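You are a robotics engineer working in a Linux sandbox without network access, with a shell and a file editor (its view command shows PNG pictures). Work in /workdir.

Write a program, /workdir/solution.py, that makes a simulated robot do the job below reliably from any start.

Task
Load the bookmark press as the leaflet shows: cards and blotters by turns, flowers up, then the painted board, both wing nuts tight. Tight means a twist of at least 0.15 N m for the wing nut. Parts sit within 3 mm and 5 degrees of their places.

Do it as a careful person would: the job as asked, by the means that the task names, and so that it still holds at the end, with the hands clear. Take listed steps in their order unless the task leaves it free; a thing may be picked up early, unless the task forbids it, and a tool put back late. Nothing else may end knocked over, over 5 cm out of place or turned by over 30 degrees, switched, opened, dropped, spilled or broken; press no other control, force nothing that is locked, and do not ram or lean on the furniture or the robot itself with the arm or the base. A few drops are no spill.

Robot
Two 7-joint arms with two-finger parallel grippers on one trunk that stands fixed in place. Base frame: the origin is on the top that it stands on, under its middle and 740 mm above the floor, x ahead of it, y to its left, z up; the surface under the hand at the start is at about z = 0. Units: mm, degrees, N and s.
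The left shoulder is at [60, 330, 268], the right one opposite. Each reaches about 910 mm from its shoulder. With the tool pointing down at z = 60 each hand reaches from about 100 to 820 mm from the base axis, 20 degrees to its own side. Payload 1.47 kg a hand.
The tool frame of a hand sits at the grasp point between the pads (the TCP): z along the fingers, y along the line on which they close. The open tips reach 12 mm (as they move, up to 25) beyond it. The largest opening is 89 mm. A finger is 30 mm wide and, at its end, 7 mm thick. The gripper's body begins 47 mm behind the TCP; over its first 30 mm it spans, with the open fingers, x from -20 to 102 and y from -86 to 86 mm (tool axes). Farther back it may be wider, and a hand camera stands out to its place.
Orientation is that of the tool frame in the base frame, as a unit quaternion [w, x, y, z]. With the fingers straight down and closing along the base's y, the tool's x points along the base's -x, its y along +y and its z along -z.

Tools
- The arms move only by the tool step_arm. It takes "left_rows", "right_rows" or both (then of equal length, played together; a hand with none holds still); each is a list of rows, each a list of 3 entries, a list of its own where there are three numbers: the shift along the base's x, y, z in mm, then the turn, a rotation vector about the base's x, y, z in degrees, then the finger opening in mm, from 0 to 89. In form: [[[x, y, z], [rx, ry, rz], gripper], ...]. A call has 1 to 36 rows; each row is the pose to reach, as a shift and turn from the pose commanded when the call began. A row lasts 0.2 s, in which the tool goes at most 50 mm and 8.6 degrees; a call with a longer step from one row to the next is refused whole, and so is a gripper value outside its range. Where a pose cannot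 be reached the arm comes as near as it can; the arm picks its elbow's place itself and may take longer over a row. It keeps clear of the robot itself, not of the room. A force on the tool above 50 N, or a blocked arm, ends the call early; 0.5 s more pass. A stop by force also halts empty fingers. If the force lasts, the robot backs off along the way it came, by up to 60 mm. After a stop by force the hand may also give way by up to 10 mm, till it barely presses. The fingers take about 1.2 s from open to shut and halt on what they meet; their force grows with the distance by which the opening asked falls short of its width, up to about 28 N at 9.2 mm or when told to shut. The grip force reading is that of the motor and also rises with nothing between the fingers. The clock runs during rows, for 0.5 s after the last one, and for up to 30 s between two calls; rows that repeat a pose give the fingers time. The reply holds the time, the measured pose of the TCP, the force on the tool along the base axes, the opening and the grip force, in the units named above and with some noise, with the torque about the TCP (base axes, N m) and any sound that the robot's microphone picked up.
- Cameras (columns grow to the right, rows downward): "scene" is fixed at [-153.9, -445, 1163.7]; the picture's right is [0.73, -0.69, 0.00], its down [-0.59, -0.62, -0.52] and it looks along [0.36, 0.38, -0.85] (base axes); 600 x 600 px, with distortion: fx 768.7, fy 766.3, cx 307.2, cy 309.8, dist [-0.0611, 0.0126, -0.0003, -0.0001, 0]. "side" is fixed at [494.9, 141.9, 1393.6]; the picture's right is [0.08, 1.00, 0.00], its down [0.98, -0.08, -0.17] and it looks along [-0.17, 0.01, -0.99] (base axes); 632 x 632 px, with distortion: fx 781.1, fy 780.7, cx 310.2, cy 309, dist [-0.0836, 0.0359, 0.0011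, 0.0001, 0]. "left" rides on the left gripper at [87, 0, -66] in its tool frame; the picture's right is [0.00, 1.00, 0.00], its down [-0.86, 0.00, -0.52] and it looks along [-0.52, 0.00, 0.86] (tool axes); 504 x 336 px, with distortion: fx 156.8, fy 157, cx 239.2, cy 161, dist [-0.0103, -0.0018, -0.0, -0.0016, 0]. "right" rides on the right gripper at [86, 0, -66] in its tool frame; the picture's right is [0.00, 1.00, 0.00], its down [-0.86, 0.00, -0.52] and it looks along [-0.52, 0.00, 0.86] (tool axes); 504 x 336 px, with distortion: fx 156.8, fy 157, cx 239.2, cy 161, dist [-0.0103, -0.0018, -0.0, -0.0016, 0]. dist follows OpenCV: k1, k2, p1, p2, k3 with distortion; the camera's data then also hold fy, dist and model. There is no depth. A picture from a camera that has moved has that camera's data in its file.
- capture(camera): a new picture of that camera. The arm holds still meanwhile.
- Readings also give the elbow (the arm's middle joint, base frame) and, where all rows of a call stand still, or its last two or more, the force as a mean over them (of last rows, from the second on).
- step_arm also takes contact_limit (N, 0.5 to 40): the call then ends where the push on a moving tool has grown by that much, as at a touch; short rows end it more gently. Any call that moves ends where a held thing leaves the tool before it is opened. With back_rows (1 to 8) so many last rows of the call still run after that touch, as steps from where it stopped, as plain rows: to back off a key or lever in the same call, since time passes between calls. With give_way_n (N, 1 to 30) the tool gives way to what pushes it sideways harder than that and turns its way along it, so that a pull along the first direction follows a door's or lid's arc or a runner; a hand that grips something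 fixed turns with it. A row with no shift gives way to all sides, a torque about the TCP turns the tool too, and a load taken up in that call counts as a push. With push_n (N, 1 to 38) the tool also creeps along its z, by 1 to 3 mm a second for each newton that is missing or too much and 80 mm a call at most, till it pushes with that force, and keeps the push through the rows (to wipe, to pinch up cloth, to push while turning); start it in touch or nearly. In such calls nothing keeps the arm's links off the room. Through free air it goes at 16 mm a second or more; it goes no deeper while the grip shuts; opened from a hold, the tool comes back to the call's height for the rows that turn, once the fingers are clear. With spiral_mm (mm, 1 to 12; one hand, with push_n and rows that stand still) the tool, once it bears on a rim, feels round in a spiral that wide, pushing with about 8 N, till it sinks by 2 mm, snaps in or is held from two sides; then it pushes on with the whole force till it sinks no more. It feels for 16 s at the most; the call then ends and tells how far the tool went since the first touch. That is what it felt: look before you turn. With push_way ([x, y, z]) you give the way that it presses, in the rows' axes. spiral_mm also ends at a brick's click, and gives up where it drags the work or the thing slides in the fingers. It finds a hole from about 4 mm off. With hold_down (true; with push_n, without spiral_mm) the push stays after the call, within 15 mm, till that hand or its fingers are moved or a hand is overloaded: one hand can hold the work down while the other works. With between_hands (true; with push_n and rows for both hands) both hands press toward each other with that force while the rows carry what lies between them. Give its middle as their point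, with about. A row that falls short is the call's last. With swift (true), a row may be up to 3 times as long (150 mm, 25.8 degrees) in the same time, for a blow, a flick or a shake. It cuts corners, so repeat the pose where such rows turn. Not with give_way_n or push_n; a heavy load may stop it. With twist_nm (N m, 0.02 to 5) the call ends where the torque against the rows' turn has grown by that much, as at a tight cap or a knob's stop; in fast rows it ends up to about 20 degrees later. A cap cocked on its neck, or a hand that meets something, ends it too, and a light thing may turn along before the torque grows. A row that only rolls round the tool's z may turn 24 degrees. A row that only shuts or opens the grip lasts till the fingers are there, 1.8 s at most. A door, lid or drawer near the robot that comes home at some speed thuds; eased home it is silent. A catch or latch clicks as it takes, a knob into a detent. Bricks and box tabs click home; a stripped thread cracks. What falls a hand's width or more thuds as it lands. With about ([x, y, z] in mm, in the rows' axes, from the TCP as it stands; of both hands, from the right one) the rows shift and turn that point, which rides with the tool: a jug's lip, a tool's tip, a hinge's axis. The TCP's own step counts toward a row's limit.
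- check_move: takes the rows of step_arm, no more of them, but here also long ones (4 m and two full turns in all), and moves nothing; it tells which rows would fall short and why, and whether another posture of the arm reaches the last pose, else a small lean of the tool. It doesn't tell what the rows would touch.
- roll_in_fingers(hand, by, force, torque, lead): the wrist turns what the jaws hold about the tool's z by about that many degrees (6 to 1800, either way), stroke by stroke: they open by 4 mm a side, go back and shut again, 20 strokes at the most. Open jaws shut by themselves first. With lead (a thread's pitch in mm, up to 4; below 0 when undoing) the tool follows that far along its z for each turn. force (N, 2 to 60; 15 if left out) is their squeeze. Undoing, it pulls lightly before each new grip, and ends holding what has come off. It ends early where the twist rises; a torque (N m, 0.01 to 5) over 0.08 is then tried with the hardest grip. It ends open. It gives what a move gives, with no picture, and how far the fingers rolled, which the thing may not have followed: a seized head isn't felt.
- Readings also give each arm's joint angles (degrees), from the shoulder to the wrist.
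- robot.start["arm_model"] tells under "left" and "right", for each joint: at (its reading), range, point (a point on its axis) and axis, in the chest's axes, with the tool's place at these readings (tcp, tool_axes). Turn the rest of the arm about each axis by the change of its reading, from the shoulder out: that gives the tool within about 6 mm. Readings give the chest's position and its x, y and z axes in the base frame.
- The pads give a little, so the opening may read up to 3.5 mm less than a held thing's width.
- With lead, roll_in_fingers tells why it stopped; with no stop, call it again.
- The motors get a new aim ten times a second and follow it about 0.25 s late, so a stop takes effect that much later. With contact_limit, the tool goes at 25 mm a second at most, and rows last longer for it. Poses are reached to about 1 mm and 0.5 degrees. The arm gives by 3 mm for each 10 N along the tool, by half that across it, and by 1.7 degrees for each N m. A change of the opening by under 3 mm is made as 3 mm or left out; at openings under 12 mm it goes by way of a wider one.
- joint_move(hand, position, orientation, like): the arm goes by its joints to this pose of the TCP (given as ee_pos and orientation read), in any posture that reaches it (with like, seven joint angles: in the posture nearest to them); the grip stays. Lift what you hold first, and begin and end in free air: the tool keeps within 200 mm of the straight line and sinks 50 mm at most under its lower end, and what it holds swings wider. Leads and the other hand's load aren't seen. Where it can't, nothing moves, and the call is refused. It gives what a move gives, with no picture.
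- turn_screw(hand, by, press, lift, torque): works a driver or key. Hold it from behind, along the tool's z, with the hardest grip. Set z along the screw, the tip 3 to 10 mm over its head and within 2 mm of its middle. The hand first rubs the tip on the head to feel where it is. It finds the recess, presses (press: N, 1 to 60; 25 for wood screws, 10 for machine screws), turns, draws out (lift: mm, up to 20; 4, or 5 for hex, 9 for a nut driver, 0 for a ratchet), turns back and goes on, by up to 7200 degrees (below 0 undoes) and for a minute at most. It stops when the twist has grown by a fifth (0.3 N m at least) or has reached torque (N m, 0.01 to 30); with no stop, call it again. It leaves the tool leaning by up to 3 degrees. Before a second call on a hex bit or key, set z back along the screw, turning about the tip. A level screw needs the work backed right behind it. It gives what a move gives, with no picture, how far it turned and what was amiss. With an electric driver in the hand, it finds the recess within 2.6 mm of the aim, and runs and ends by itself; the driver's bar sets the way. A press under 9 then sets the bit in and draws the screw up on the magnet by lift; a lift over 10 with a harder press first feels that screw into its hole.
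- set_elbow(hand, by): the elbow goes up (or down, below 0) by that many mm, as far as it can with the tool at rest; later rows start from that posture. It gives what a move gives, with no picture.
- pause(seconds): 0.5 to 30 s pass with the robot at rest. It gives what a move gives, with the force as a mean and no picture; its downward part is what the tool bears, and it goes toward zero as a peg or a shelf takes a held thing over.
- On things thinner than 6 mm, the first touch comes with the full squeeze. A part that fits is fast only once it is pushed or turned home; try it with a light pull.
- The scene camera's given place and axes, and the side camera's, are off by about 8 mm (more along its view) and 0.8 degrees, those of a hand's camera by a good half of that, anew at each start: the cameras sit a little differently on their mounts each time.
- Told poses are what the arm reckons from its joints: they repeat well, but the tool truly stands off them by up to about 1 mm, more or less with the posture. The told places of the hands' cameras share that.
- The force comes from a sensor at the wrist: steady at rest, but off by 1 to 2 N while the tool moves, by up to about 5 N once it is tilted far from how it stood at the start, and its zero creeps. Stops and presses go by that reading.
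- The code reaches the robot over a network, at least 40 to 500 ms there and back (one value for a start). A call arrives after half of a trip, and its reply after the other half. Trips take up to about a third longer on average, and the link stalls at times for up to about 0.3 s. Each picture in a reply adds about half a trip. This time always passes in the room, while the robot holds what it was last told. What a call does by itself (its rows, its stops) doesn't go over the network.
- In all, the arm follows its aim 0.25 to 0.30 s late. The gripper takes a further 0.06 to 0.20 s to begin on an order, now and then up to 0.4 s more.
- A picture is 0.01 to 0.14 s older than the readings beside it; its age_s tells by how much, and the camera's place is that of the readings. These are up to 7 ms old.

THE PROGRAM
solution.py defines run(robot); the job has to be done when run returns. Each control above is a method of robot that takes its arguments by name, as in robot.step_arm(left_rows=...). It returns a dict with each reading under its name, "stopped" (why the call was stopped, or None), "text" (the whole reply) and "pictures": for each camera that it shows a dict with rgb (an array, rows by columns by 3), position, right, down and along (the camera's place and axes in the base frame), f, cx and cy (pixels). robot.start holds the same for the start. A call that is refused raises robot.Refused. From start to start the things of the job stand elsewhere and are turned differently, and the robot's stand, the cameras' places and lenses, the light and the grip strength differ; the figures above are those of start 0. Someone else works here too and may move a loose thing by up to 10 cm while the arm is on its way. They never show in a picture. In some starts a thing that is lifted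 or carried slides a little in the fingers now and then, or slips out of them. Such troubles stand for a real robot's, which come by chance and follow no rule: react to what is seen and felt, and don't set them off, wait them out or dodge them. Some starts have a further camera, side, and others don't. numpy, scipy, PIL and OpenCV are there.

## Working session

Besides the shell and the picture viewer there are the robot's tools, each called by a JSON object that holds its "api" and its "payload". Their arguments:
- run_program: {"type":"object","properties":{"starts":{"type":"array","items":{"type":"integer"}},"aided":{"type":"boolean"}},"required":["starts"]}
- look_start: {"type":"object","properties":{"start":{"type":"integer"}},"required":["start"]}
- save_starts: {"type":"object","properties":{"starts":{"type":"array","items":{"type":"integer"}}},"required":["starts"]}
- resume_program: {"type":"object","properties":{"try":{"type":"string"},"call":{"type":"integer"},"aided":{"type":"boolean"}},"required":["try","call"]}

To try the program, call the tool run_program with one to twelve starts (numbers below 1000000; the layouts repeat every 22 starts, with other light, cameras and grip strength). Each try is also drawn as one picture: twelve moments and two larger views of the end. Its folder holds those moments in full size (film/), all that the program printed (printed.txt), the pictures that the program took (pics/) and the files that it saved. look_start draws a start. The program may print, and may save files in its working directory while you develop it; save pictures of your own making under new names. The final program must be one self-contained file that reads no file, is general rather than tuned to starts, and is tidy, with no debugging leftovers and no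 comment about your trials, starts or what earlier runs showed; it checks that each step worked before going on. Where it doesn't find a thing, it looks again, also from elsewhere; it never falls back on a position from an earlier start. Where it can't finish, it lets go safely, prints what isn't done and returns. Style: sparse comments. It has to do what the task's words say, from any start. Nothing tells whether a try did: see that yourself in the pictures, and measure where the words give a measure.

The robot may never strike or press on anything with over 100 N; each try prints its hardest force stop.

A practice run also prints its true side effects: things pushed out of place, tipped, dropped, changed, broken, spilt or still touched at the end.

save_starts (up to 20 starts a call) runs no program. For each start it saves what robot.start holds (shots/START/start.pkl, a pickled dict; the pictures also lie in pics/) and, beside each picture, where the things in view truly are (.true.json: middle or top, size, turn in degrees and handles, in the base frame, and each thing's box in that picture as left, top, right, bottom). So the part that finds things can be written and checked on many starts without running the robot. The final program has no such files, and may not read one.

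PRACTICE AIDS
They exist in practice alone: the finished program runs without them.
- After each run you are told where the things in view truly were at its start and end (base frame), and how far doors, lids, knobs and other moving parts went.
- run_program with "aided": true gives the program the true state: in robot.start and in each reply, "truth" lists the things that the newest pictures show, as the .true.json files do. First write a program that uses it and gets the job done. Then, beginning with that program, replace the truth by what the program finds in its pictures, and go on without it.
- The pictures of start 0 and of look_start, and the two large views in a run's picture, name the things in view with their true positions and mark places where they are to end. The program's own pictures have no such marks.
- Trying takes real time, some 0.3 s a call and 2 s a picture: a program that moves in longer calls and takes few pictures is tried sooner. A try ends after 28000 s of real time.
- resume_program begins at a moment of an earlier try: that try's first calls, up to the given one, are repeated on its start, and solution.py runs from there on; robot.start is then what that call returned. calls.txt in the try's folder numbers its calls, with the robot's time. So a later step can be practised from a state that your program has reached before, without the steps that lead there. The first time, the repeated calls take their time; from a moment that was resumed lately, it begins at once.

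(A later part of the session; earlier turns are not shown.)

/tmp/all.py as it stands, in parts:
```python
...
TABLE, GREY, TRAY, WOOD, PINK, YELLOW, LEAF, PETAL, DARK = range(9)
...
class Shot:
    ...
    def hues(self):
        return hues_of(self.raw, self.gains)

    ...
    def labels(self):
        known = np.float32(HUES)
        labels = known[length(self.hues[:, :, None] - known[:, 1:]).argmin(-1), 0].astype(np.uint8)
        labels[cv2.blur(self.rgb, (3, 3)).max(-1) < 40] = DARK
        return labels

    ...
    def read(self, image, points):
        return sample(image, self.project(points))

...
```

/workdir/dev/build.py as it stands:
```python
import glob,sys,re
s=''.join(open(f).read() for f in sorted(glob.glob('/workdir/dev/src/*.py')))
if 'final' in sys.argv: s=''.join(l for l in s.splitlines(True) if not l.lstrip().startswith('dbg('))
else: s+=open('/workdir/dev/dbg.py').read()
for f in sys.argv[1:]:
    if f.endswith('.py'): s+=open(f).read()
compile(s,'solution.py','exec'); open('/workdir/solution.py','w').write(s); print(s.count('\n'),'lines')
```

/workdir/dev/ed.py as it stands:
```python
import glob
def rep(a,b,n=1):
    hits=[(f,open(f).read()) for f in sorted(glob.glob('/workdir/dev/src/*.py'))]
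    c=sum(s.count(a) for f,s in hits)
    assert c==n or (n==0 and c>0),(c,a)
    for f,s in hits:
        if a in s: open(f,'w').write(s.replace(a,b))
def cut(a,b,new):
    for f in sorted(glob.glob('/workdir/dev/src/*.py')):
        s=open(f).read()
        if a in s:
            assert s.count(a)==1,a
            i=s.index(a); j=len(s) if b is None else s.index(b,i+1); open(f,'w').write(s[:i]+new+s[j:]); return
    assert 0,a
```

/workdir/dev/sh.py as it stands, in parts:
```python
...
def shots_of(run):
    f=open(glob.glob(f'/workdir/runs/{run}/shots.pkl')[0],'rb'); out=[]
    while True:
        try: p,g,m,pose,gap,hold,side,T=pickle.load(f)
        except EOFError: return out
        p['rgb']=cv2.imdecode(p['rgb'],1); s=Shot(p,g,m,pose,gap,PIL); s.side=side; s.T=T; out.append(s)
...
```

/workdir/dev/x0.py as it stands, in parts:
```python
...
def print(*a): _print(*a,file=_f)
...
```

View /workdir/dev/m0.png

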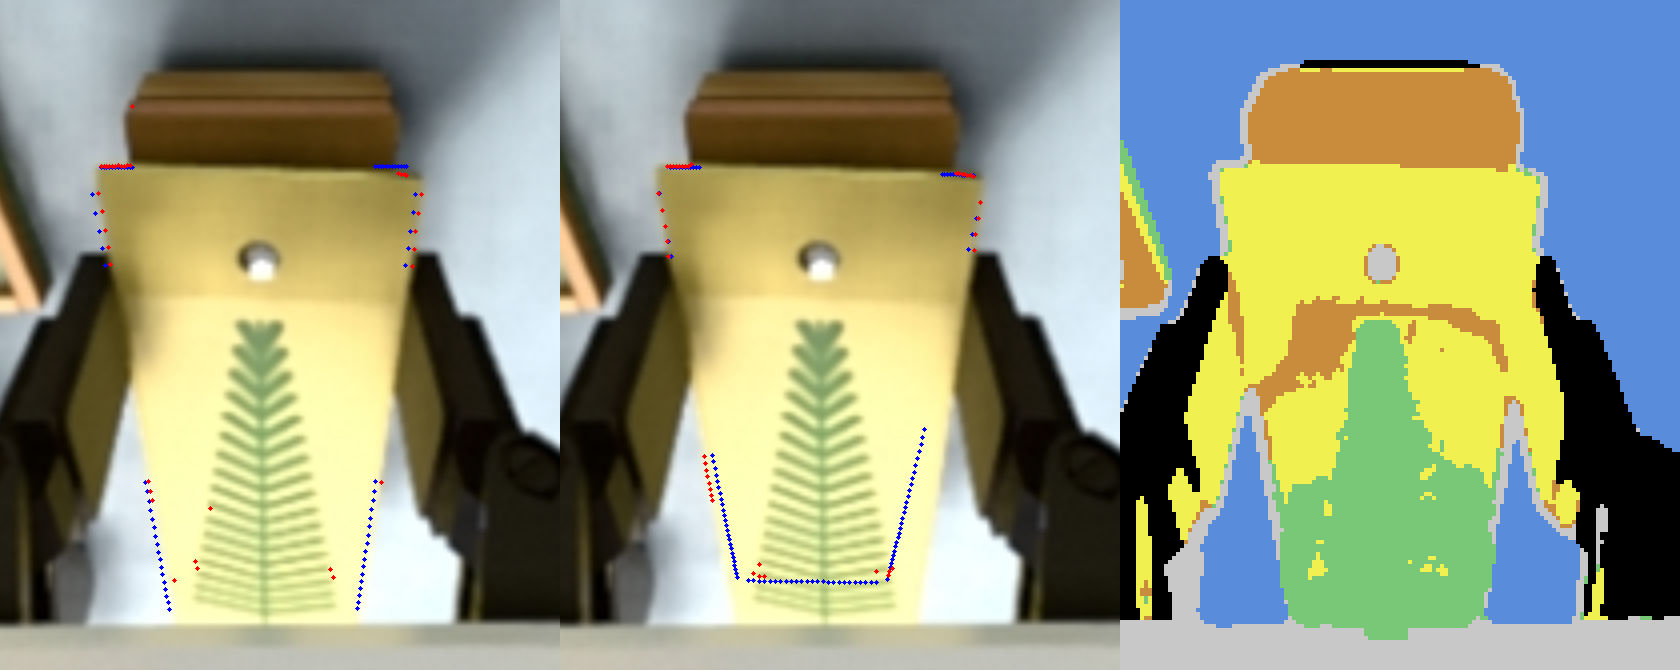

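```bash
cd /workdir && wc -l dev/src/*.py && cat dev/src/b_shot.py
```

```text
  113 dev/src/a_core.py
  113 dev/src/b_shot.py
  285 dev/src/c_sheet.py
  163 dev/src/d_nut.py
   95 dev/src/e_room.py
  320 dev/src/f_arm.py
  588 dev/src/g_job.py
  257 dev/src/h_nuts.py
   18 dev/src/z_run.py
 1952 total


# ---------------------------------------------------------------- pictures

TABLE, GREY, TRAY, WOOD, PINK, YELLOW, LEAF, PETAL, DARK = range(9)
# log(red / green) and log(blue / green), once the picture is balanced on the table's colour
HUES = ((TABLE, -0.12, 0.13), (TABLE, -0.25, 0.2), (GREY, 0.0, 0.01), (GREY, 0.03, -0.07), (TRAY, -0.13, -0.1),
        (TRAY, -0.12, -0.25), (WOOD, 0.15, -0.22), (WOOD, 0.2, -0.38), (WOOD, 0.3, -0.6), (WOOD, 0.4, -0.9),
        (PINK, 0.22, 0.1), (PINK, 0.38, 0.1), (YELLOW, 0.03, -0.4), (YELLOW, 0.05, -0.65), (LEAF, -0.3, -0.6),
        (PETAL, 0.75, -0.3), (PETAL, 0.2, 0.45))


def hues_of(rgb, gains=1):
    unclipped = np.where(rgb > 250, 1.1 * rgb, rgb).astype(np.float32)
    soft = cv2.GaussianBlur(unclipped * gains, (0, 0), 0.8) + 4
    return np.log(soft[..., ::2] / soft[..., 1:2])


def colour_gains(shots):
    """Channel gains that give the table top, the commonest bluish thing, its usual colour."""
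    hues = np.vstack([hues_of(shot.raw)[:180:2, 130:370:2].reshape(-1, 2) for shot in shots])
    blueness = hues[:, 1] - hues[:, 0]
    table = np.median(hues[blueness > np.percentile(blueness, 65)], 0)
    for _ in range(4):
        table = np.median(hues[length(hues - table) < 0.06], 0)
    red, blue = np.exp(HUES[0][1:] - table)
    return np.float32([red, 1, blue])


def hidden_by_hand(points, gap):
    """Which points of the hand's frame the fingers hide from the camera."""
    ray = points - LENS
    share = (-PAD_HALF - LENS[0]) / np.maximum(ray[..., :1], 1e-6)
    _, y, z = np.moveaxis(LENS + share * ray, -1, 0)
    fingers = (z > -tip_reach(gap) - 10) & (1.45 * np.abs(y) > gap / 2 - 7) & (np.abs(y) < gap / 2 + 26)
    return (share[..., 0] < 1) & (fingers | (z > np.where(np.abs(y) < gap / 4, 38, 26)))


class Shot:
    """A picture of a hand camera. The mount is the camera's own shift and turn from its told place."""

    def __init__(self, picture, gains, mount, hand, gap, pillars):
        self.raw, self.gains = np.asarray(picture["rgb"]), gains
        self.told_place = np.array(picture["position"], float)
        self.told_axes = Rotation.from_matrix(np.array([picture[k] for k in ("right", "down", "along")]).T).as_matrix()
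        self.focus = np.array([picture["f"], picture.get("fy", picture["f"])])
        self.centre = np.array([picture["cx"], picture["cy"]])
        self.dist = picture.get("dist", np.zeros(5))
        self.mount, self.hand, self.gap, self.pillars = mount, hand, gap, pillars

    @cached_property
    def rgb(self):
        return self.raw.astype(np.float32) * self.gains

    @cached_property
    def hues(self):
        return hues_of(self.raw, self.gains)

    @cached_property
    def labels(self):
        known = np.float32(HUES)
        labels = known[length(self.hues[:, :, None] - known[:, 1:]).argmin(-1), 0].astype(np.uint8)
        labels[cv2.blur(self.rgb, (3, 3)).max(-1) < 40] = DARK
        return labels

    @property
    def place(self):
        return self.told_place + self.told_axes @ self.mount[:3]

    def project(self, points, mount=None):
        seen = to_local(self.mount if mount is None else mount, (points - self.told_place) @ self.told_axes)
        x, y = np.moveaxis(np.clip(seen[..., :2] / np.maximum(seen[..., 2:], 1e-3), -2, 2), -1, 0)
        k1, k2, p1, p2, _ = self.dist
        r = x * x + y * y
        gain = 1 + k1 * r + k2 * r * r
        return np.stack([x * gain + 2 * p1 * x * y + p2 * (r + 2 * x * x),
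                         y * gain + p1 * (r + 2 * y * y) + 2 * p2 * x * y], -1) * self.focus + self.centre

    def sees(self, points):
        pixels = self.project(points)
        seen = ((pixels > 4) & (pixels < np.array(self.labels.shape[::-1]) - 5)).all(-1)
        seen &= unit(points - self.place) @ self.told_axes[:, 2] > 0.47
        for pillar in self.pillars:
            seen &= segment_distance(pillar[:2], self.place[:2], points[..., :2]) > 60
        return seen & ~hidden_by_hand(to_local(self.hand, points), self.gap)

    def read(self, image, points):
        return sample(image, self.project(points))

    def share(self, labels):
        return cv2.GaussianBlur(np.isin(self.labels, labels).astype(np.float32), (0, 0), 0.7)


def sample(image, pixels):
    count = pixels.size // 2
    where = np.resize(pixels.astype(np.float32), (count // 1024 + 1, 1024, 2))
    way = cv2.INTER_NEAREST if image.dtype == np.uint8 else cv2.INTER_LINEAR
    values = cv2.remap(image, where, None, way, borderMode=cv2.BORDER_REPLICATE)
    return values.reshape((-1,) + image.shape[2:])[:count].reshape(pixels.shape[:-1] + image.shape[2:])


def cells(low, high, step, z=0.0):
    xs, ys = np.arange(low[0], high[0], step), np.arange(low[1], high[1], step)
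    return grid(xs, ys, [z]).reshape(len(xs), len(ys), 3)


def mosaic(shots, points):
    """The share of each label at each point; steep, near views count most."""
    votes = np.zeros(points.shape[:-1] + (DARK + 1,), np.float32)
    for shot in shots:
        weight = shot.sees(points) * (300 / length(points - shot.place)) ** 6
        votes += weight[..., None] * (shot.read(shot.labels, points)[..., None] == np.arange(DARK + 1))
    return votes / (votes.sum(-1, keepdims=True) + 1e-3)
```

```bash
cd /workdir && cat dev/src/c_sheet.py; cat /tmp/v.py; diff -r dev/src dev/src_036
```

```text
# ---------------------------------------------------------------- seeing sheets

TAN = [WOOD, YELLOW]
GROUND = {"base": TAN, "card": TAN, "daisy": [PINK], "fern": TAN, "board": TAN}
MOTIF = {"base": TAN, "card": [WOOD], "daisy": [PINK, GREY], "fern": [YELLOW, LEAF, TRAY], "board": [PETAL]}
TINTS = {"base": [WOOD], "card": [WOOD], "daisy": [PINK], "fern": [YELLOW, LEAF], "board": [WOOD, PETAL]}
MOTIF_SHARE = {"base": 1.0, "card": 1.0, "daisy": 0.8, "fern": 0.6, "board": 0.3}
PLAIN_PARTS = np.vstack([grid(np.arange(-92, 93, 8), [-22, 22], [0]), grid([-93, 93], [-14, -8, 8, 14], [0])])
WHOLE_SHEET = grid([-106, -HOLE_X, 0, HOLE_X, 106], [-30, 0, 30], [0])
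END_PARTS = grid([-90, -82, -74, 74, 82, 90], [-13, -8, 8, 13], [0])
MIDDLE_PART = grid(np.arange(-48, 49, 4), [-8, -4, 0, 4, 8], [0])
SIDES = grid(np.arange(-96, 97, 4), [-HALF_WIDTH, HALF_WIDTH], [0])
ENDS = grid([-HALF_LENGTH, HALF_LENGTH], np.arange(-24, 25, 2), [0])
# only the corners of the camera's end, since the press may show behind its middle
HELD_ENDS = np.vstack([ENDS[ENDS[:, 0] > 0], grid([-HALF_LENGTH], np.r_[-26.5:-20.9:0.5, 21:27:0.5], [0])])
# how far a fitted pose may stray from its guess
LOOSE = np.array([20.0, 20, 15, 10, 8, 8])
FLAT = np.array([20.0, 20, 0.5, 10, 0.1, 0.1])
KNOWN = np.array([3.0, 3, 2, 2, 0.3, 0.2])
PINCHED = np.array([15.0, 2, 5, 1, 8, 0.2])
TIPPED = np.array([0.05, 2, 5, 1, 8, 0.2])
FAIR_FIT = 0.35


def window_mean(image, window):
    return cv2.filter2D(image, -1, window.astype(np.float32) / window.sum(), borderType=cv2.BORDER_CONSTANT)


def spot_sheets(shots, kind, top, low, high, count):
    """Rough poses of the patches that look most like a sheet of this kind."""
    points = cells(low, high, 4, top)
    seen = mosaic(shots, points)
    ground, motif = seen[..., GROUND[kind]].sum(-1), seen[..., MOTIF[kind]].sum(-1)
    motif -= (kind == "fern") * 0.6 * seen[..., TRAY]
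    around = 1 - ground - seen[..., GREY] - (kind == "base") * seen[..., TRAY] / 2
    patch = cells((-116, -116), (117, 117), 4)
    yaws = np.arange(0, 180, 4.0)
    scores = []
    for yaw in yaws:
        out = sheet_distance(offset(yaw=yaw), patch)
        middle = (out < -18) & (length(patch) < 50)
        scores.append(window_mean(ground, (out < 0) & (out > -14)) * window_mean(around, (out > 3) & (out < 13))
                      * np.minimum(1, window_mean(motif, middle) / MOTIF_SHARE[kind]))
    best, turned = np.max(scores, 0), yaws[np.argmax(scores, 0)]
    found = []
    while len(found) < count and best.max() > 0.3:
        k = np.unravel_index(best.argmax(), best.shape)
        found.append(offset(*points[k], turned[k]))
        best[sheet_distance(found[-1], points) < 22] = 0
    return found


def sheet_outline(eye, depth, ends):
    """Points, tangents and outward normals of a sheet's silhouette, seen from the eye."""
    points = np.vstack([SIDES, ends])
    normals = np.sign(np.vstack([SIDES * [0, 1, 0], ends * [1, 0, 0]]))
    points[((eye - points) * normals).sum(1) > 0, 2] = -depth
    return points, np.cross(UP, normals), normals


def find_edges(shot, ground, outline, pose, reach):
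    """Where the ground colour ends along each normal: points, pixels, their normals, and the normals sought."""
    points, tangents, normals = outline
    seen = shot.sees(to_world(pose, points))
    if not seen.any():
        return points[:0], points[:0, :2], points[:0, :2], normals[:0], normals[:0]
    pixels, ahead, beyond = (shot.project(to_world(pose, (points + 0.2 * way)[seen])) for way in (0, tangents, normals))
    across = unit(ahead - pixels)[:, ::-1] * [1, -1]
    across *= np.sign(((beyond - pixels) * across).sum(1, keepdims=True))
    steps = np.arange(-reach, reach + 0.1, 0.5)
    line = pixels[:, None] + steps[:, None] * across[:, None]
    drop = sample(ground, line - 1.5 * across[:, None]) - sample(ground, line + 1.5 * across[:, None])
    edges = pixels + steps[(drop * (1 - 0.3 * np.abs(steps) / reach)).argmax(1), None] * across
    fine = np.arange(-2.5, 2.6, 0.5)
    for _ in range(3):
        colours = sample(shot.rgb, edges[:, None] + fine[:, None] * across[:, None])
        outer, contrast = colours[:, -1], colours[:, 0] - colours[:, -1]
        # leave out the outer colour's own direction, so that shadows beside the edge don't count
        contrast -= outer * ((contrast * outer).sum(1) / ((outer ** 2).sum(1) + 2000))[:, None]
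        level = (colours - outer[:, None]) @ unit(contrast)[:, :, None]
        inside = np.clip(level / np.maximum(level[:, :1], 1), 0, 1)
        edges += (0.5 * inside.sum(1) - 2.75) * across
    good = (drop.max(1) > 0.4) & (level[:, 0, 0] > 9)
    return points[seen][good], edges[good], across[good], normals[seen][good], normals[seen]


def find_holes(shot, pose, reach):
    """Those of the holes that show as dark dots within so many mm of their places, and their pixels."""
    patch = cells((-34, -34), (35, 35), 1)
    radius = length(cells((-9, -9), (10, 10), 1))
    holes, pixels = [], []
    for hole in HOLES:
        points = to_world(pose, hole + patch)
        light = np.log(shot.read(shot.rgb, points)[..., 0] + 10)
        dip = cv2.erode(light, np.uint8(np.abs(radius - 8.5) < 1)) - window_mean(light, radius < HOLE_RADIUS)
        dip *= shot.sees(points) & (length(patch * [1, 1.5, 0]) < reach)
        if dip.max() > 0.12:
            dot = length(patch - patch.reshape(-1, 3)[dip.argmax()]) < 6.5
            darkness = np.clip(np.percentile(light[dot], 75) - light[dot], 1e-6, dip.max())
            holes.append(hole)
            pixels.append(shot.project(np.average(points[dot], 0, darkness)))
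    return np.reshape(holes, (-1, 3)), np.reshape(pixels, (-1, 2))


def fit_outline(shots, kind, guess, freedom, bolted=False, calibrate=False, ends=ENDS):
    """Fits a pose, and perhaps the camera's mount, to edges and open holes. Also gives the share of them
    that agree, lengthwise or crosswise, whichever is less."""
    depth = guess[2] if bolted and kind != "daisy" else THICKNESS[kind]
    grounds = [shot.share(GROUND[kind]) for shot in shots]
    spread = np.r_[freedom, 0.3, [5, 5, 5, 0.6, 0.6, 0.6] if calibrate else []]
    prior = np.r_[guess, np.zeros(len(spread) - 6)]
    state = np.r_[guess, 0, shots[0].mount if calibrate else []]
    with_holes = [] if bolted else shots

    def misses(x):
        return np.concatenate([((shot.project(to_world(x[:6], points), x[7:] if calibrate else None) - edges)
                                * across).sum(1) + x[6] for shot, (points, edges, across, *_) in zip(shots, found)])

    def others(x, weight):
        off = [shot.project(to_world(x[:6], points)) - pixels for shot, (points, pixels) in zip(shots, holes)]
        return np.concatenate([(x - prior) / spread] + [weight * miss.ravel() for miss in off])

    def solve(residuals):
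        return optimize.least_squares(residuals, state, method="lm", xtol=1e-5, ftol=1e-3).x

    holes = [find_holes(shot, guess, 24) for shot in with_holes]
    state = solve(lambda x: others(x, 1))
    for reach in (14, 8, 4, 2.5)[2 * (freedom is KNOWN):]:
        holes = [find_holes(shot, state[:6], 1.5 * reach) for shot in with_holes]
        outlines = [sheet_outline(to_local(state[:6], shot.place)[0], depth, ends) for shot in shots]
        found = [find_edges(*view, state[:6], reach) for view in zip(shots, grounds, outlines)]
        for scale in (reach, reach / 3, reach / 6):
            weights = 1 / np.hypot(1, misses(state) / scale)
            state = solve(lambda x: np.r_[weights * misses(x), others(x, reach / 2)])
        if calibrate:
            shots[0].mount[:] = state[7:]
    met, sought = (np.vstack([f[k] for f in found])[:, :2] ** 2 for k in (3, 4))
    agreeing = met[np.abs(misses(state)) < 1.1].sum(0) + [10 * sum(len(points) for points, _ in holes), 0]
    return state[:6], (agreeing / np.maximum(sought.sum(0), 16))[int(freedom is TIPPED):].min()


def colour_share(shots, labels, points):
    seen = mosaic(shots, points)
    return seen[:, labels].sum() / max(seen[:, :DARK].sum(), 0.3 * len(points))


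def fit_sheet(shots, kind, guess, freedom, bolted=False):
    """The pose of a sheet near the guess, and how well it fits, from 0 to 1."""
    pose, agreeing = fit_outline(shots, kind, guess, freedom, bolted)
    plain = colour_share(shots, GROUND[kind], to_world(pose, PLAIN_PARTS))
    motif = colour_share(shots, MOTIF[kind], to_world(pose, MIDDLE_PART))
    agreeing *= 1 - colour_share(shots, [TRAY], to_world(pose, END_PARTS))
    dbg('fit', kind, len(shots), pose, round(agreeing, 2), round(plain, 2), round(motif, 2))
    return pose, agreeing * (plain > 0.65 and motif > 0.6 * MOTIF_SHARE[kind] and pose[2] > -2)


def flowers_show(shot, pose):
    redness = shot.read(shot.hues, to_world(pose, cells((-50, -16), (51, 17), 2)))[..., 0]
    dbg('flowers', np.percentile(np.abs(redness[:, 3:] - redness[:, :-3]), 85))
    return np.percentile(np.abs(redness[:, 3:] - redness[:, :-3]), 85) > 0.05


def bolts_show(shots, pose):
    """Whether a bolt stands in each hole: its shank differs from what shows to either side."""
    shanks = to_world(pose, grid([-HOLE_X, HOLE_X], [0], np.arange(6, BOLT_TOP - pose[2], 1.5)))
    tried, shown = 0, 0
    for shot in shots:
        aside = 7 * unit(np.cross(UP, shanks - shot.place))
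        shank, *beside = np.log(shot.read(shot.rgb, np.stack([shanks, shanks - aside, shanks + aside])) + 10)
        seen = shot.sees(shanks)
        tried += seen.reshape(2, -1).sum(1)
        shown += (seen & (np.abs(beside - shank).max(-1).min(0) > 0.1)).reshape(2, -1).sum(1)
    dbg('bolts', tried, shown)
    return (shown >= 0.5 * tried).all()


def fit_press(shots, layers, guess, calibrate):
    """The pose of the press's top if the press is near the guess and holds so many layers, else None."""
    kind, top = STACK[layers], TOPS[layers]

    def roughs():
        if not calibrate:
            yield offset(*guess[:2], top, guess[3]), KNOWN
        yield offset(*guess[:2], top, guess[3]), FLAT
        for pose in spot_sheets(shots, kind, top, guess[:2] - 220, guess[:2] + 220, 3):
            if length(pose[:2] - guess[:2]) < 115:
                yield pose, FLAT

    for rough, freedom in roughs():
        if freedom is FLAT:
            rough = fit_outline(shots, kind, rough, FLAT, True, calibrate)[0]
        pose, fit = fit_sheet(shots, kind, rough, KNOWN, True)
        if fit > FAIR_FIT and abs(pose[2] - top) < 4.5 and (kind == "board" or bolts_show(shots, pose)):
            return offset(*pose[:2], top, guess[3] + wrap(pose[3] - guess[3], 180))
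        if calibrate:
            shots[0].mount[:] = 0
    return None


def sheet_near(shots, kind, guess, press):
    """The pose of a loose sheet of this kind at or near the guess, or None."""
    def spotted(top):
        poses = spot_sheets(shots, kind, top, guess[:2] - 220, guess[:2] + 220, 3)
        return sorted(poses, key=lambda pose: length(pose[:2] - guess[:2]))

    def roughs():
        yield guess
        for top in (guess[2], 5, 30, 55):
            for pose in spotted(top)[:1]:
                for tilt in offset(pitch=[0, 15, -15, 0, 0], roll=[0, 0, 0, 35, -35])[:5 if top == 30 else 1]:
                    yield pose + tilt

    best, best_fit = None, FAIR_FIT
    for rough in roughs():
        pose, fit = fit_sheet(shots, kind, rough, LOOSE, kind == "base")
        if fit > best_fit and (kind == "base" or not is_top_of(press, pose)):
            best, best_fit = pose, fit + 0.05
        if best_fit > 0.8:
            break
    return best


def is_top_of(press, pose):
    x, y, z, yaw, pitch, _ = relative(press, pose)
    return abs(x) < 15 and abs(y) < 10 and z < 5 and abs(wrap(yaw, 180)) < 6 and abs(pitch) < 3


def sheet_points(inset, counts=(9, 4)):
    along, across = (np.linspace(-1, 1, count) for count in counts)
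    return grid(along * (HALF_LENGTH - inset), across * (HALF_WIDTH - inset), [0])


def telltale_images(shot, kind, press, under):
    """What speaks for a sheet at the press, against it where the press can't hide it, and against it anywhere."""
    def silhouette(depth):
        corners = shot.project(to_world(press, sheet_points(-1, (2, 2)) - [[[0, 0, 0]], [[0, 0, depth]]]))
        hull = cv2.convexHull(np.int32(corners.reshape(-1, 2) + 0.5))
        return cv2.fillConvexPoly(np.zeros(shot.labels.shape, np.float32), hull, 1)

    top, whole = silhouette(0), silhouette(press[2])
    own, others = set(TINTS[kind]), set(TINTS[under])
    ground = shot.share(GROUND[kind] + TINTS[kind])
    foreign = (1 - ground - shot.share([GREY, DARK])) * (1 - whole)
    patches = ndimage.label(ground + cv2.dilate(whole, np.ones((21, 21))) > 0.3)[0]
    adjoining = np.isin(patches, patches[whole > 0]) * (1 - whole)
    images = np.dstack([ground * adjoining + shot.share(list(own - others)) * top,
                        foreign + shot.share(list(others - own)) * top, foreign])
    return np.pad(images[1:-1, 1:-1], ((1, 1), (1, 1), (0, 0)))


def fit_fallen(shots, kind, press, under):
    """The pose of a sheet that lies on the press or close beside it, or None."""
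    images = [telltale_images(shot, kind, press, under) for shot in shots]
    thickness = THICKNESS[kind]
    random = np.random.default_rng(0)

    def settled(poses):
        points = to_world(poses, sheet_points(0, (7, 7)) - thickness * UP)
        distances = sheet_distance(press, points)
        poses[:, 2] += np.maximum(0, (press[2] * (distances < -1) - points[..., 2]).max(1))
        return poses[distances.min(1) < 14]

    def scores(poses, blur):
        inside = to_world(poses, sheet_points(blur) - thickness / 2 * UP)
        rim = sheet_points(-blur)
        outside = to_world(poses, rim[sheet_distance(offset(), rim) > 0] - thickness / 2 * UP)
        total = 0
        for shot, image in zip(shots, images):
            sign, high, low = np.moveaxis(shot.read(image, inside), -1, 0)
            total += ((sign - 6 / blur ** 0.7 * np.where(inside[..., 2] > press[2], high, low)).mean(1)
                      - 0.5 * shot.read(image, outside)[..., 0].mean(1))
        return total / len(shots) - poses[:, 2] / 500 - np.maximum(0, sheet_distance(press, poses[:, :3])) / 300

    poses = random.normal(0, [80, 50, 1, 40, 6, 25], (24000, 6))
    poses[:, 2] = random.choice([0, 0, 0, 30, BOLT_TOP], len(poses)) + thickness - press[2]
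    poses = settled(compose(press, poses))
    for blur, keep in zip(np.geomspace(7, 1.5, 12), np.geomspace(150, 4, 12).astype(int)):
        rated = scores(poses, blur)
        best = poses[np.argsort(-rated)[:keep]]
        spread = blur * np.array([1, 0.7, 0.8, 0.5, 0.4, 1.2]) * random.random((1200, 1))
        poses = np.vstack([best, settled(compose(best[random.integers(keep, size=1200)], random.normal(0, spread)))])
    dbg('fallen', kind, relative(press, best[0]), round(rated.max(), 2))
    return best[0] if rated.max() > 0.04 and not is_top_of(press + offset(z=thickness), best[0]) else None
exec(open('/workdir/dev/sh.py').read())
S=shots_of('036_start119'); s=S[125]
g=compose(s.hand,offset(63.3,0,-14.23,0,-0.73))
for e in (ENDS,HELD_ENDS):
    p,f=fit_outline([s],'fern',g,TIPPED,ends=e); print(relative(s.hand,p),f)
o=sheet_outline(to_local(g,s.place)[0],2.5,HELD_ENDS)
ims=[]
for pose,reach in ((g,14),(p,2.5)):
    pts,edges,*_,sought=find_edges(s,s.share(TAN),o,pose,reach); print(len(pts),len(sought))
    im=cv2.resize(s.raw,None,fx=4,fy=4)
    w=to_world(pose,o[0])
    for q in s.project(w[s.sees(w)]): cv2.circle(im,tuple(np.int32(q*4+2)),2,(0,0,255),-1)
    for q in edges: cv2.circle(im,tuple(np.int32(q*4+2)),2,(255,0,0),-1)
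    ims.append(im[480:1150,680:1240])
ims.append(cv2.resize(PAL[s.labels],None,fx=4,fy=4,interpolation=0)[480:1150,680:1240])
save('/workdir/dev/m0.png',tile(ims,3))
diff -r dev/src/c_sheet.py dev/src_036/c_sheet.py
7c7
< MOTIF = {"base": TAN, "card": [WOOD], "daisy": [PINK, GREY], "fern": [YELLOW, LEAF, TRAY], "board": [PETAL]}
---
> MOTIF = {"base": TAN, "card": [WOOD], "daisy": [PINK, GREY], "fern": [YELLOW, LEAF], "board": [PETAL]}
9c9
< MOTIF_SHARE = {"base": 1.0, "card": 1.0, "daisy": 0.8, "fern": 0.6, "board": 0.3}
---
> MOTIF_SHARE = {"base": 1.0, "card": 1.0, "daisy": 0.8, "fern": 0.5, "board": 0.3}
12d11
< END_PARTS = grid([-90, -82, -74, 74, 82, 90], [-13, -8, 8, 13], [0])
36d34
<     motif -= (kind == "fern") * 0.6 * seen[..., TRAY]
154d151
<     agreeing *= 1 - colour_share(shots, [TRAY], to_world(pose, END_PARTS))
diff -r dev/src/g_job.py dev/src_036/g_job.py
30c30
<         self.sheets, self.blank_sheets, self.tried, self.nuts, self.press_shots = {}, [], [], [], []
---
>         self.sheets, self.blank_sheets, self.nuts, self.press_shots = {}, [], [], []
117,118c117
<             self.sheets[kind].sort(key=lambda pose: length(pose[:2] - place[:2]) > 120)
<             self.sheets[kind].insert(3, place)
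---
>             self.sheets[kind] = sorted(self.sheets[kind], key=lambda pose: length(pose[:2] - place[:2])) + [place]
259c258
<                 self.origin, self.tried = sheet, []
---
>                 self.origin = sheet
469,471c468
<         """The likeliest sheet of this kind. Those that were tried in vain are less likely."""
<         sheets = self.sheets[kind]
<         if not sheets:
---
>         if not self.sheets[kind]:
473,476c470,472
<         tries = [sum(length(sheet[:2] - other[:2]) < 30 for other in self.tried) for sheet in sheets]
<         sheets.insert(0, sheets.pop(np.argmin(tries + 0.4 * np.arange(len(sheets)))))
<         self.tried.append(sheets[0])
<         return sheets[0]
---
>         if self.setbacks > 1:
>             self.sheets[kind].insert(0, self.sheets[kind].pop(self.setbacks % min(3, len(self.sheets[kind]))))
>         return self.sheets[kind][0]
```

```bash
cd /workdir && cat dev/sh.py && cat > /tmp/w.py <<'E'
exec(open('/workdir/dev/sh.py').read())
import glob,os
for run in sorted(glob.glob('/workdir/runs/036_*'))+sorted(glob.glob('/workdir/runs/035_*')):
    run=os.path.basename(run)
    if not os.path.isdir('/workdir/runs/'+run): continue
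    try: S=shots_of(run)
    except Exception as e: print(run,e); continue
    out=[]
    for k,s in enumerate(S):
        if k%4 and k!=125: continue
        m=(s.labels==TRAY)&(s.raw[...,0]>248)
        if m.sum()>150: out.append((k,int(m.sum()),np.median(s.raw[m],0).astype(int).tolist()))
        for a in ('labels','hues','rgb'): s.__dict__.pop(a,None)
    print(run,S[0].gains,out[:12])
E
python /tmp/w.py
```

```text
exec(open('/workdir/dev/data.py').read())
def shots_of(run):
    f=open(glob.glob(f'/workdir/runs/{run}/shots.pkl')[0],'rb'); out=[]
    while True:
        try: p,g,m,pose,gap,hold,side,T=pickle.load(f)
        except EOFError: return out
        p['rgb']=cv2.imdecode(p['rgb'],1); s=Shot(p,g,m,pose,gap,PIL); s.side=side; s.T=T; out.append(s)
def tr(s,n): return [t for t in s.T if n in t['name'] and 'tray' not in t['name']]
if __name__=='__main__' and sys.argv[0].endswith('sh.py'):
    ims=[]
    for a in sys.argv[1:]:
        if 'start' in a: S=shots_of(a)
        elif a.endswith('l'): ims.append(PAL[S[int(a[:-1])].labels])
        else: ims.append(S[int(a)].raw)
    save('/workdir/dev/m0.png',tile(ims,2 if len(ims)<=4 else 3))
036_start119 [1. 1. 1.] [(16, 940, [250, 253, 244]), (124, 575, [250, 253, 244]), (125, 1052, [255, 255, 187]), (148, 594, [250, 253, 244]), (204, 842, [250, 253, 243])]
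036_start129 [1. 1. 1.] []
036_start130 [1. 1. 1.] []
036_start131 [1. 1. 1.] [(48, 1473, [255, 255, 235]), (108, 300, [254, 254, 233])]
036_start222 [1. 1. 1.] []
036_start231 [1. 1. 1.] [(24, 2395, [254, 254, 214]), (96, 2044, [254, 255, 216]), (168, 551, [255, 255, 231]), (280, 3797, [255, 255, 222]), (296, 1847, [255, 255, 240]), (332, 373, [255, 255, 240])]
035_start115 [1. 1. 1.] []
035_start123 [1. 1. 1.] [(272, 518, [255, 252, 198])]
035_start129 [1. 1. 1.] []
035_start130 [1. 1. 1.] [(0, 169, [250, 252, 237])]
035_start131 [1. 1. 1.] []
035_start222 [1. 1. 1.] [(100, 276, [254, 254, 219]), (164, 402, [255, 255, 213]), (260, 181, [255, 253, 208])]
035_start229 [1. 1. 1.] [(16, 1167, [250, 255, 245]), (28, 783, [250, 254, 243]), (36, 932, [250, 254, 242]), (125, 364, [253, 255, 188]), (160, 267, [251, 255, 227]), (180, 546, [250, 254, 243]), (192, 921, [250, 255, 245])]
035_start231 [1. 1. 1.] [(20, 1031, [255, 255, 239]), (24, 2729, [254, 254, 216]), (104, 1314, [255, 254, 240]), (284, 3190, [255, 255, 233]), (300, 1985, [255, 254, 239]), (460, 2201, [255, 254, 238]), (472, 687, [255, 255, 241]), (516, 832, [255, 254, 239]), (520, 385, [250, 254, 213]), (528, 264, [255, 255, 242]), (532, 1105, [255, 254, 240])]
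```

```bash
cd /workdir && python dev/sh.py 036_start231 24 24l 280 280l 296 296l 036_start119 125 125l 16
```

```text
(no output)
```

View /workdir/dev/m0.png

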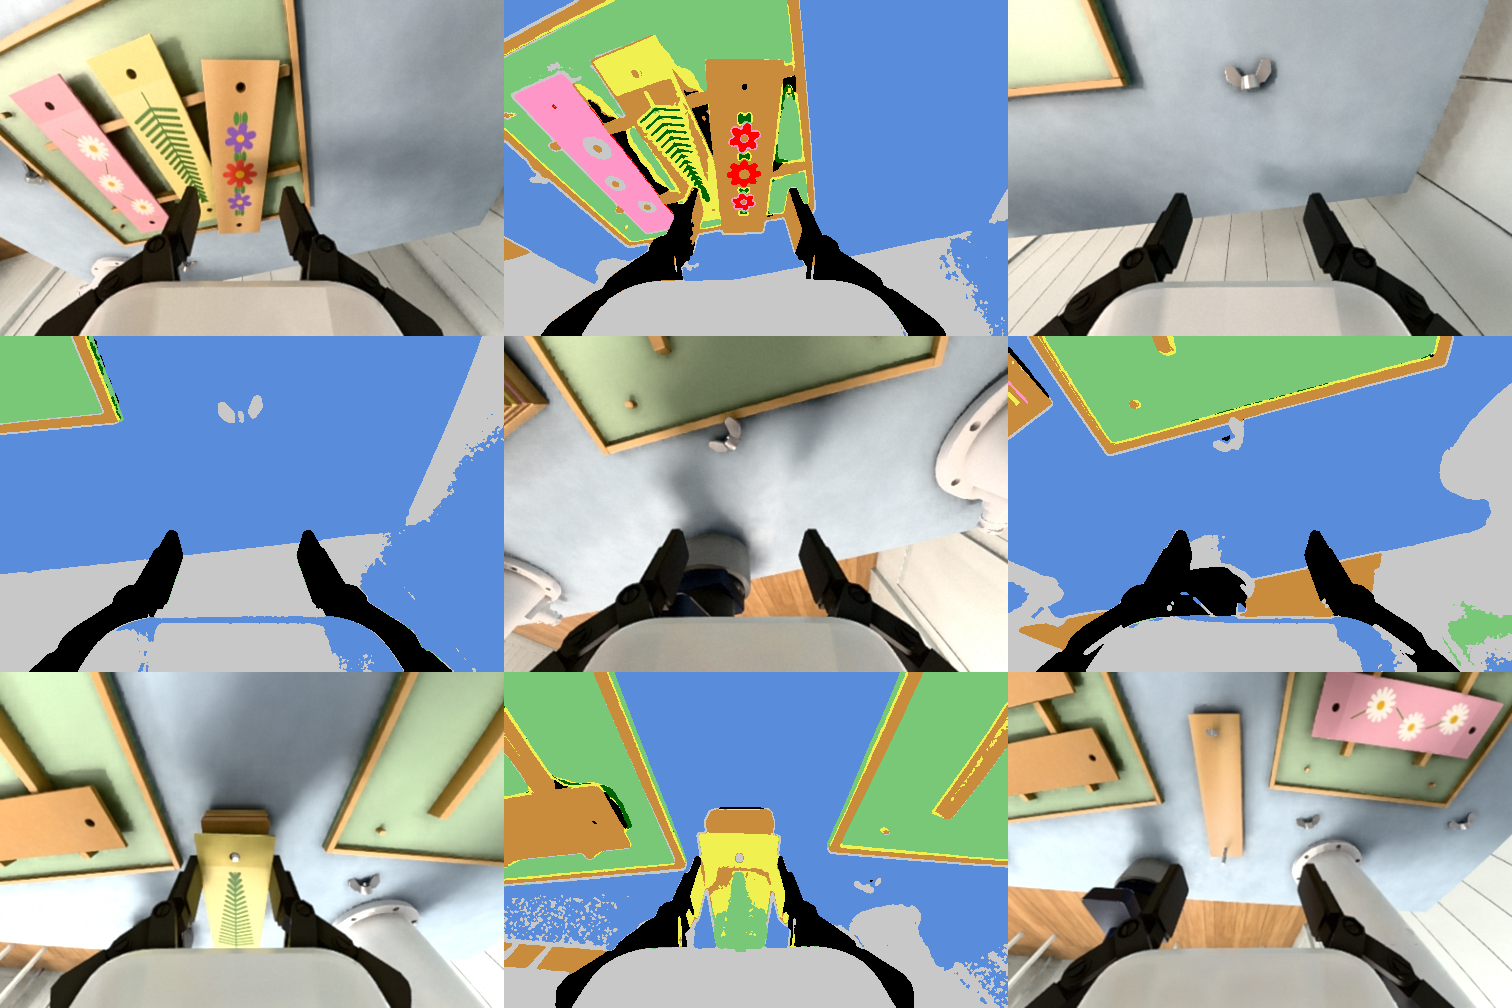

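```bash
cd /workdir && cat > /tmp/w.py <<'E'
exec(open('/workdir/dev/sh.py').read())
for run,ks in (('036_start119',[125]),('036_start231',[24,96,280]),('035_start123',[272]),('035_start222',[100,164,260]),('035_start229',[125,160]),('036_start131',[48,108,111,132])):
    S=shots_of(run)
    for k in ks:
        s=S[k]
        m=(s.labels==TRAY)&(s.raw[...,0]>250)
        if m.sum(): print(run,k,s.gains.round(2),m.sum(),np.percentile((s.hues[...,1]-s.hues[...,0])[m],[5,25,50,75,95]).round(2),np.percentile(s.hues[...,1][m],[5,25,50,75,95]).round(2),np.percentile(s.hues[...,0][m],[5,50,95]).round(2))
E
python /tmp/w.py
```

```text
036_start119 125 [0.96 1.   1.09] 972 [-0.28 -0.27 -0.26 -0.24 -0.14] [-0.33 -0.32 -0.31 -0.29 -0.19] [-0.08 -0.04 -0.03]
036_start231 24 [0.92 1.   1.12] 1996 [-0.08 -0.07 -0.07 -0.06 -0.05] [-0.16 -0.15 -0.15 -0.14 -0.13] [-0.1  -0.08 -0.07]
036_start231 96 [0.92 1.   1.12] 1737 [-0.07 -0.07 -0.06 -0.05 -0.04] [-0.16 -0.15 -0.14 -0.14 -0.13] [-0.11 -0.08 -0.08]
036_start231 280 [0.92 1.   1.12] 3530 [-0.06 -0.05 -0.04 -0.02 -0.02] [-0.15 -0.14 -0.12 -0.1  -0.1 ] [-0.11 -0.08 -0.08]
035_start123 272 [0.98 1.   1.06] 515 [-0.28 -0.27 -0.27 -0.26 -0.22] [-0.28 -0.27 -0.27 -0.26 -0.22] [-0.01 -0.    0.01]
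035_start222 100 [0.98 1.   1.06] 190 [-0.2  -0.17 -0.16 -0.16  0.02] [-0.21 -0.19 -0.19 -0.18 -0.06] [-0.08 -0.02 -0.01]
035_start222 164 [1.   1.   1.05] 402 [-0.24 -0.23 -0.22 -0.22 -0.21] [-0.24 -0.23 -0.22 -0.22 -0.21] [0.   0.   0.01]
035_start222 260 [1.   1.   1.05] 181 [-0.26 -0.25 -0.25 -0.24 -0.21] [-0.24 -0.24 -0.24 -0.23 -0.21] [0.   0.01 0.01]
035_start229 125 [0.98 1.   1.09] 270 [-0.28 -0.27 -0.26 -0.24 -0.08] [-0.34 -0.33 -0.32 -0.29 -0.14] [-0.09 -0.06 -0.03]
035_start229 160 [0.98 1.   1.09] 160 [-0.24 -0.19 -0.13 -0.06  0.01] [-0.27 -0.22 -0.18 -0.11 -0.06] [-0.08 -0.05 -0.01]
036_start131 48 [0.94 1.   1.13] 1447 [-0.01  0.    0.01  0.02  0.02] [-0.07 -0.06 -0.05 -0.05 -0.04] [-0.07 -0.06 -0.06]
036_start131 108 [0.94 1.   1.13] 262 [-0.28 -0.14  0.01  0.02  0.03] [-0.29 -0.17 -0.05 -0.05 -0.04] [-0.09 -0.06  0.01]
036_start131 132 [0.94 1.   1.13] 70 [-0.24 -0.22  0.01  0.02  0.02] [-0.24 -0.23 -0.05 -0.05 -0.05] [-0.07 -0.06  0.01]
```

```bash
cd /workdir && python - <<'E'
exec(open('dev/ed.py').read())
rep('''        labels[cv2.blur(self.rgb, (3, 3)).max(-1) < 40] = DARK
''','''        glaring_yellow = (self.raw[..., 0] > 250) & (self.hues[..., 0] - self.hues[..., 1] > 0.14)
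        labels[(labels == TRAY) & glaring_yellow] = YELLOW
        labels[cv2.blur(self.rgb, (3, 3)).max(-1) < 40] = DARK
''',1)
E
python dev/build.py && python /tmp/v.py && cat dev/t_held.py dev/t_fern3.py | head -80
```

```text
1984 lines
[ 63.39   0.87 -14.94  -0.09  -1.07  -0.  ] 1.0
[ 63.39   0.89 -14.39  -0.1   -0.95  -0.  ] 1.0
60 68
57 66
exec(open('/workdir/dev/sh.py').read())
import re
D=[]
for run in sorted(sum((glob.glob(f'/workdir/runs/{r}*/shots.pkl') for r in sys.argv[1:]),[])):
    name=run.split('/')[-2]; S=shots_of(name); n=0; L=open(run.replace('shots.pkl','out.txt')).read().split('\n'); held=None
    for i,l in enumerate(L):
        if l.startswith('shot'): n=int(l.split()[1])
        m=re.match(r'fit (\w+) 1 ',l)
        if m: kind=m[1]
        m=re.match(r'grasp \[(.*?)\]',l)
        if m:
            g=np.array(m[1].split(),float); held=inverse(g)
            if abs(held[3])>90: held=compose(held,offset(yaw=180))
        m=re.match(r'held \[(.*?)\] (\S+)',l)
        if m:
            old=np.array(m[1].split(),float); tipped=L[i+1].startswith('threaded'); s=S[n]
            fr=TIPPED if tipped else PINCHED
            out=[]
            for part in (ENDS,HELD_ENDS):
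                for shift in offset([0, 0, 0, 12, -12], pitch=[0, 12, -12, 0, 0]):
                    p,f=fit_outline([s],kind,compose(s.hand,held*[1,0,1,0,1,0]+shift),fr,ends=part)
                    if f>FAIR_FIT: break
                out.append((relative(s.hand,p),round(f,2)))
            d=out[1][0]-out[0][0]; D.append(np.r_[d,tipped,out[1][1]])
            if length(d)>0.7 and out[1][1]<0.95 or out[1][1]<0.6: print(name,n,kind,'T' if tipped else 'P',held[[0,2,4]],*out[0],*out[1],flush=True)
            if not tipped: held=out[1][0]
            for k in ('rgb','hues'): s.__dict__.pop(k,None)
D=np.array(D); print(len(D)); 
for t in (0,1): print(np.percentile(D[D[:,6]==t],[5,25,50,75,95],axis=0))
exec(open('/workdir/dev/t_fern.py').read())
import inspect
src=inspect.getsource(spot_sheets).replace("found.append(offset(*points[k], turned[k]))","found.append(offset(*points[k], turned[k])); SC.append(best.max())")
exec(src)
kind=sys.argv[1]
for run in sorted(sum((glob.glob(f'/workdir/runs/{r}_*/shots.pkl') for r in sys.argv[2:]),[])):
    name=run.split('/')[-2]; S=shots_of(name); res=[]
    for i,shots in list(surveys(S))[:7]:
        T=[t for s in shots for t in tr(s,kind)]
        if not T: continue
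        t=T[-1]
        base=[b for s in shots for b in tr(s,'base')]
        if base and np.hypot(*(np.array(t['centre'])-base[-1]['centre'])[:2])<10: continue
        SC=[]
        P=spot_sheets(shots,kind,20,MAP_LOW,MAP_HIGH,7)
        res.append(','.join(('*' if length(p[:2]-t['centre'][:2])<30 else '')+f"{s:.2f}" for p,s in zip(P,SC)))
        for s in shots:
            for k in ('rgb','hues'): s.__dict__.pop(k,None)
    print(name,' | '.join(res),flush=True)
```

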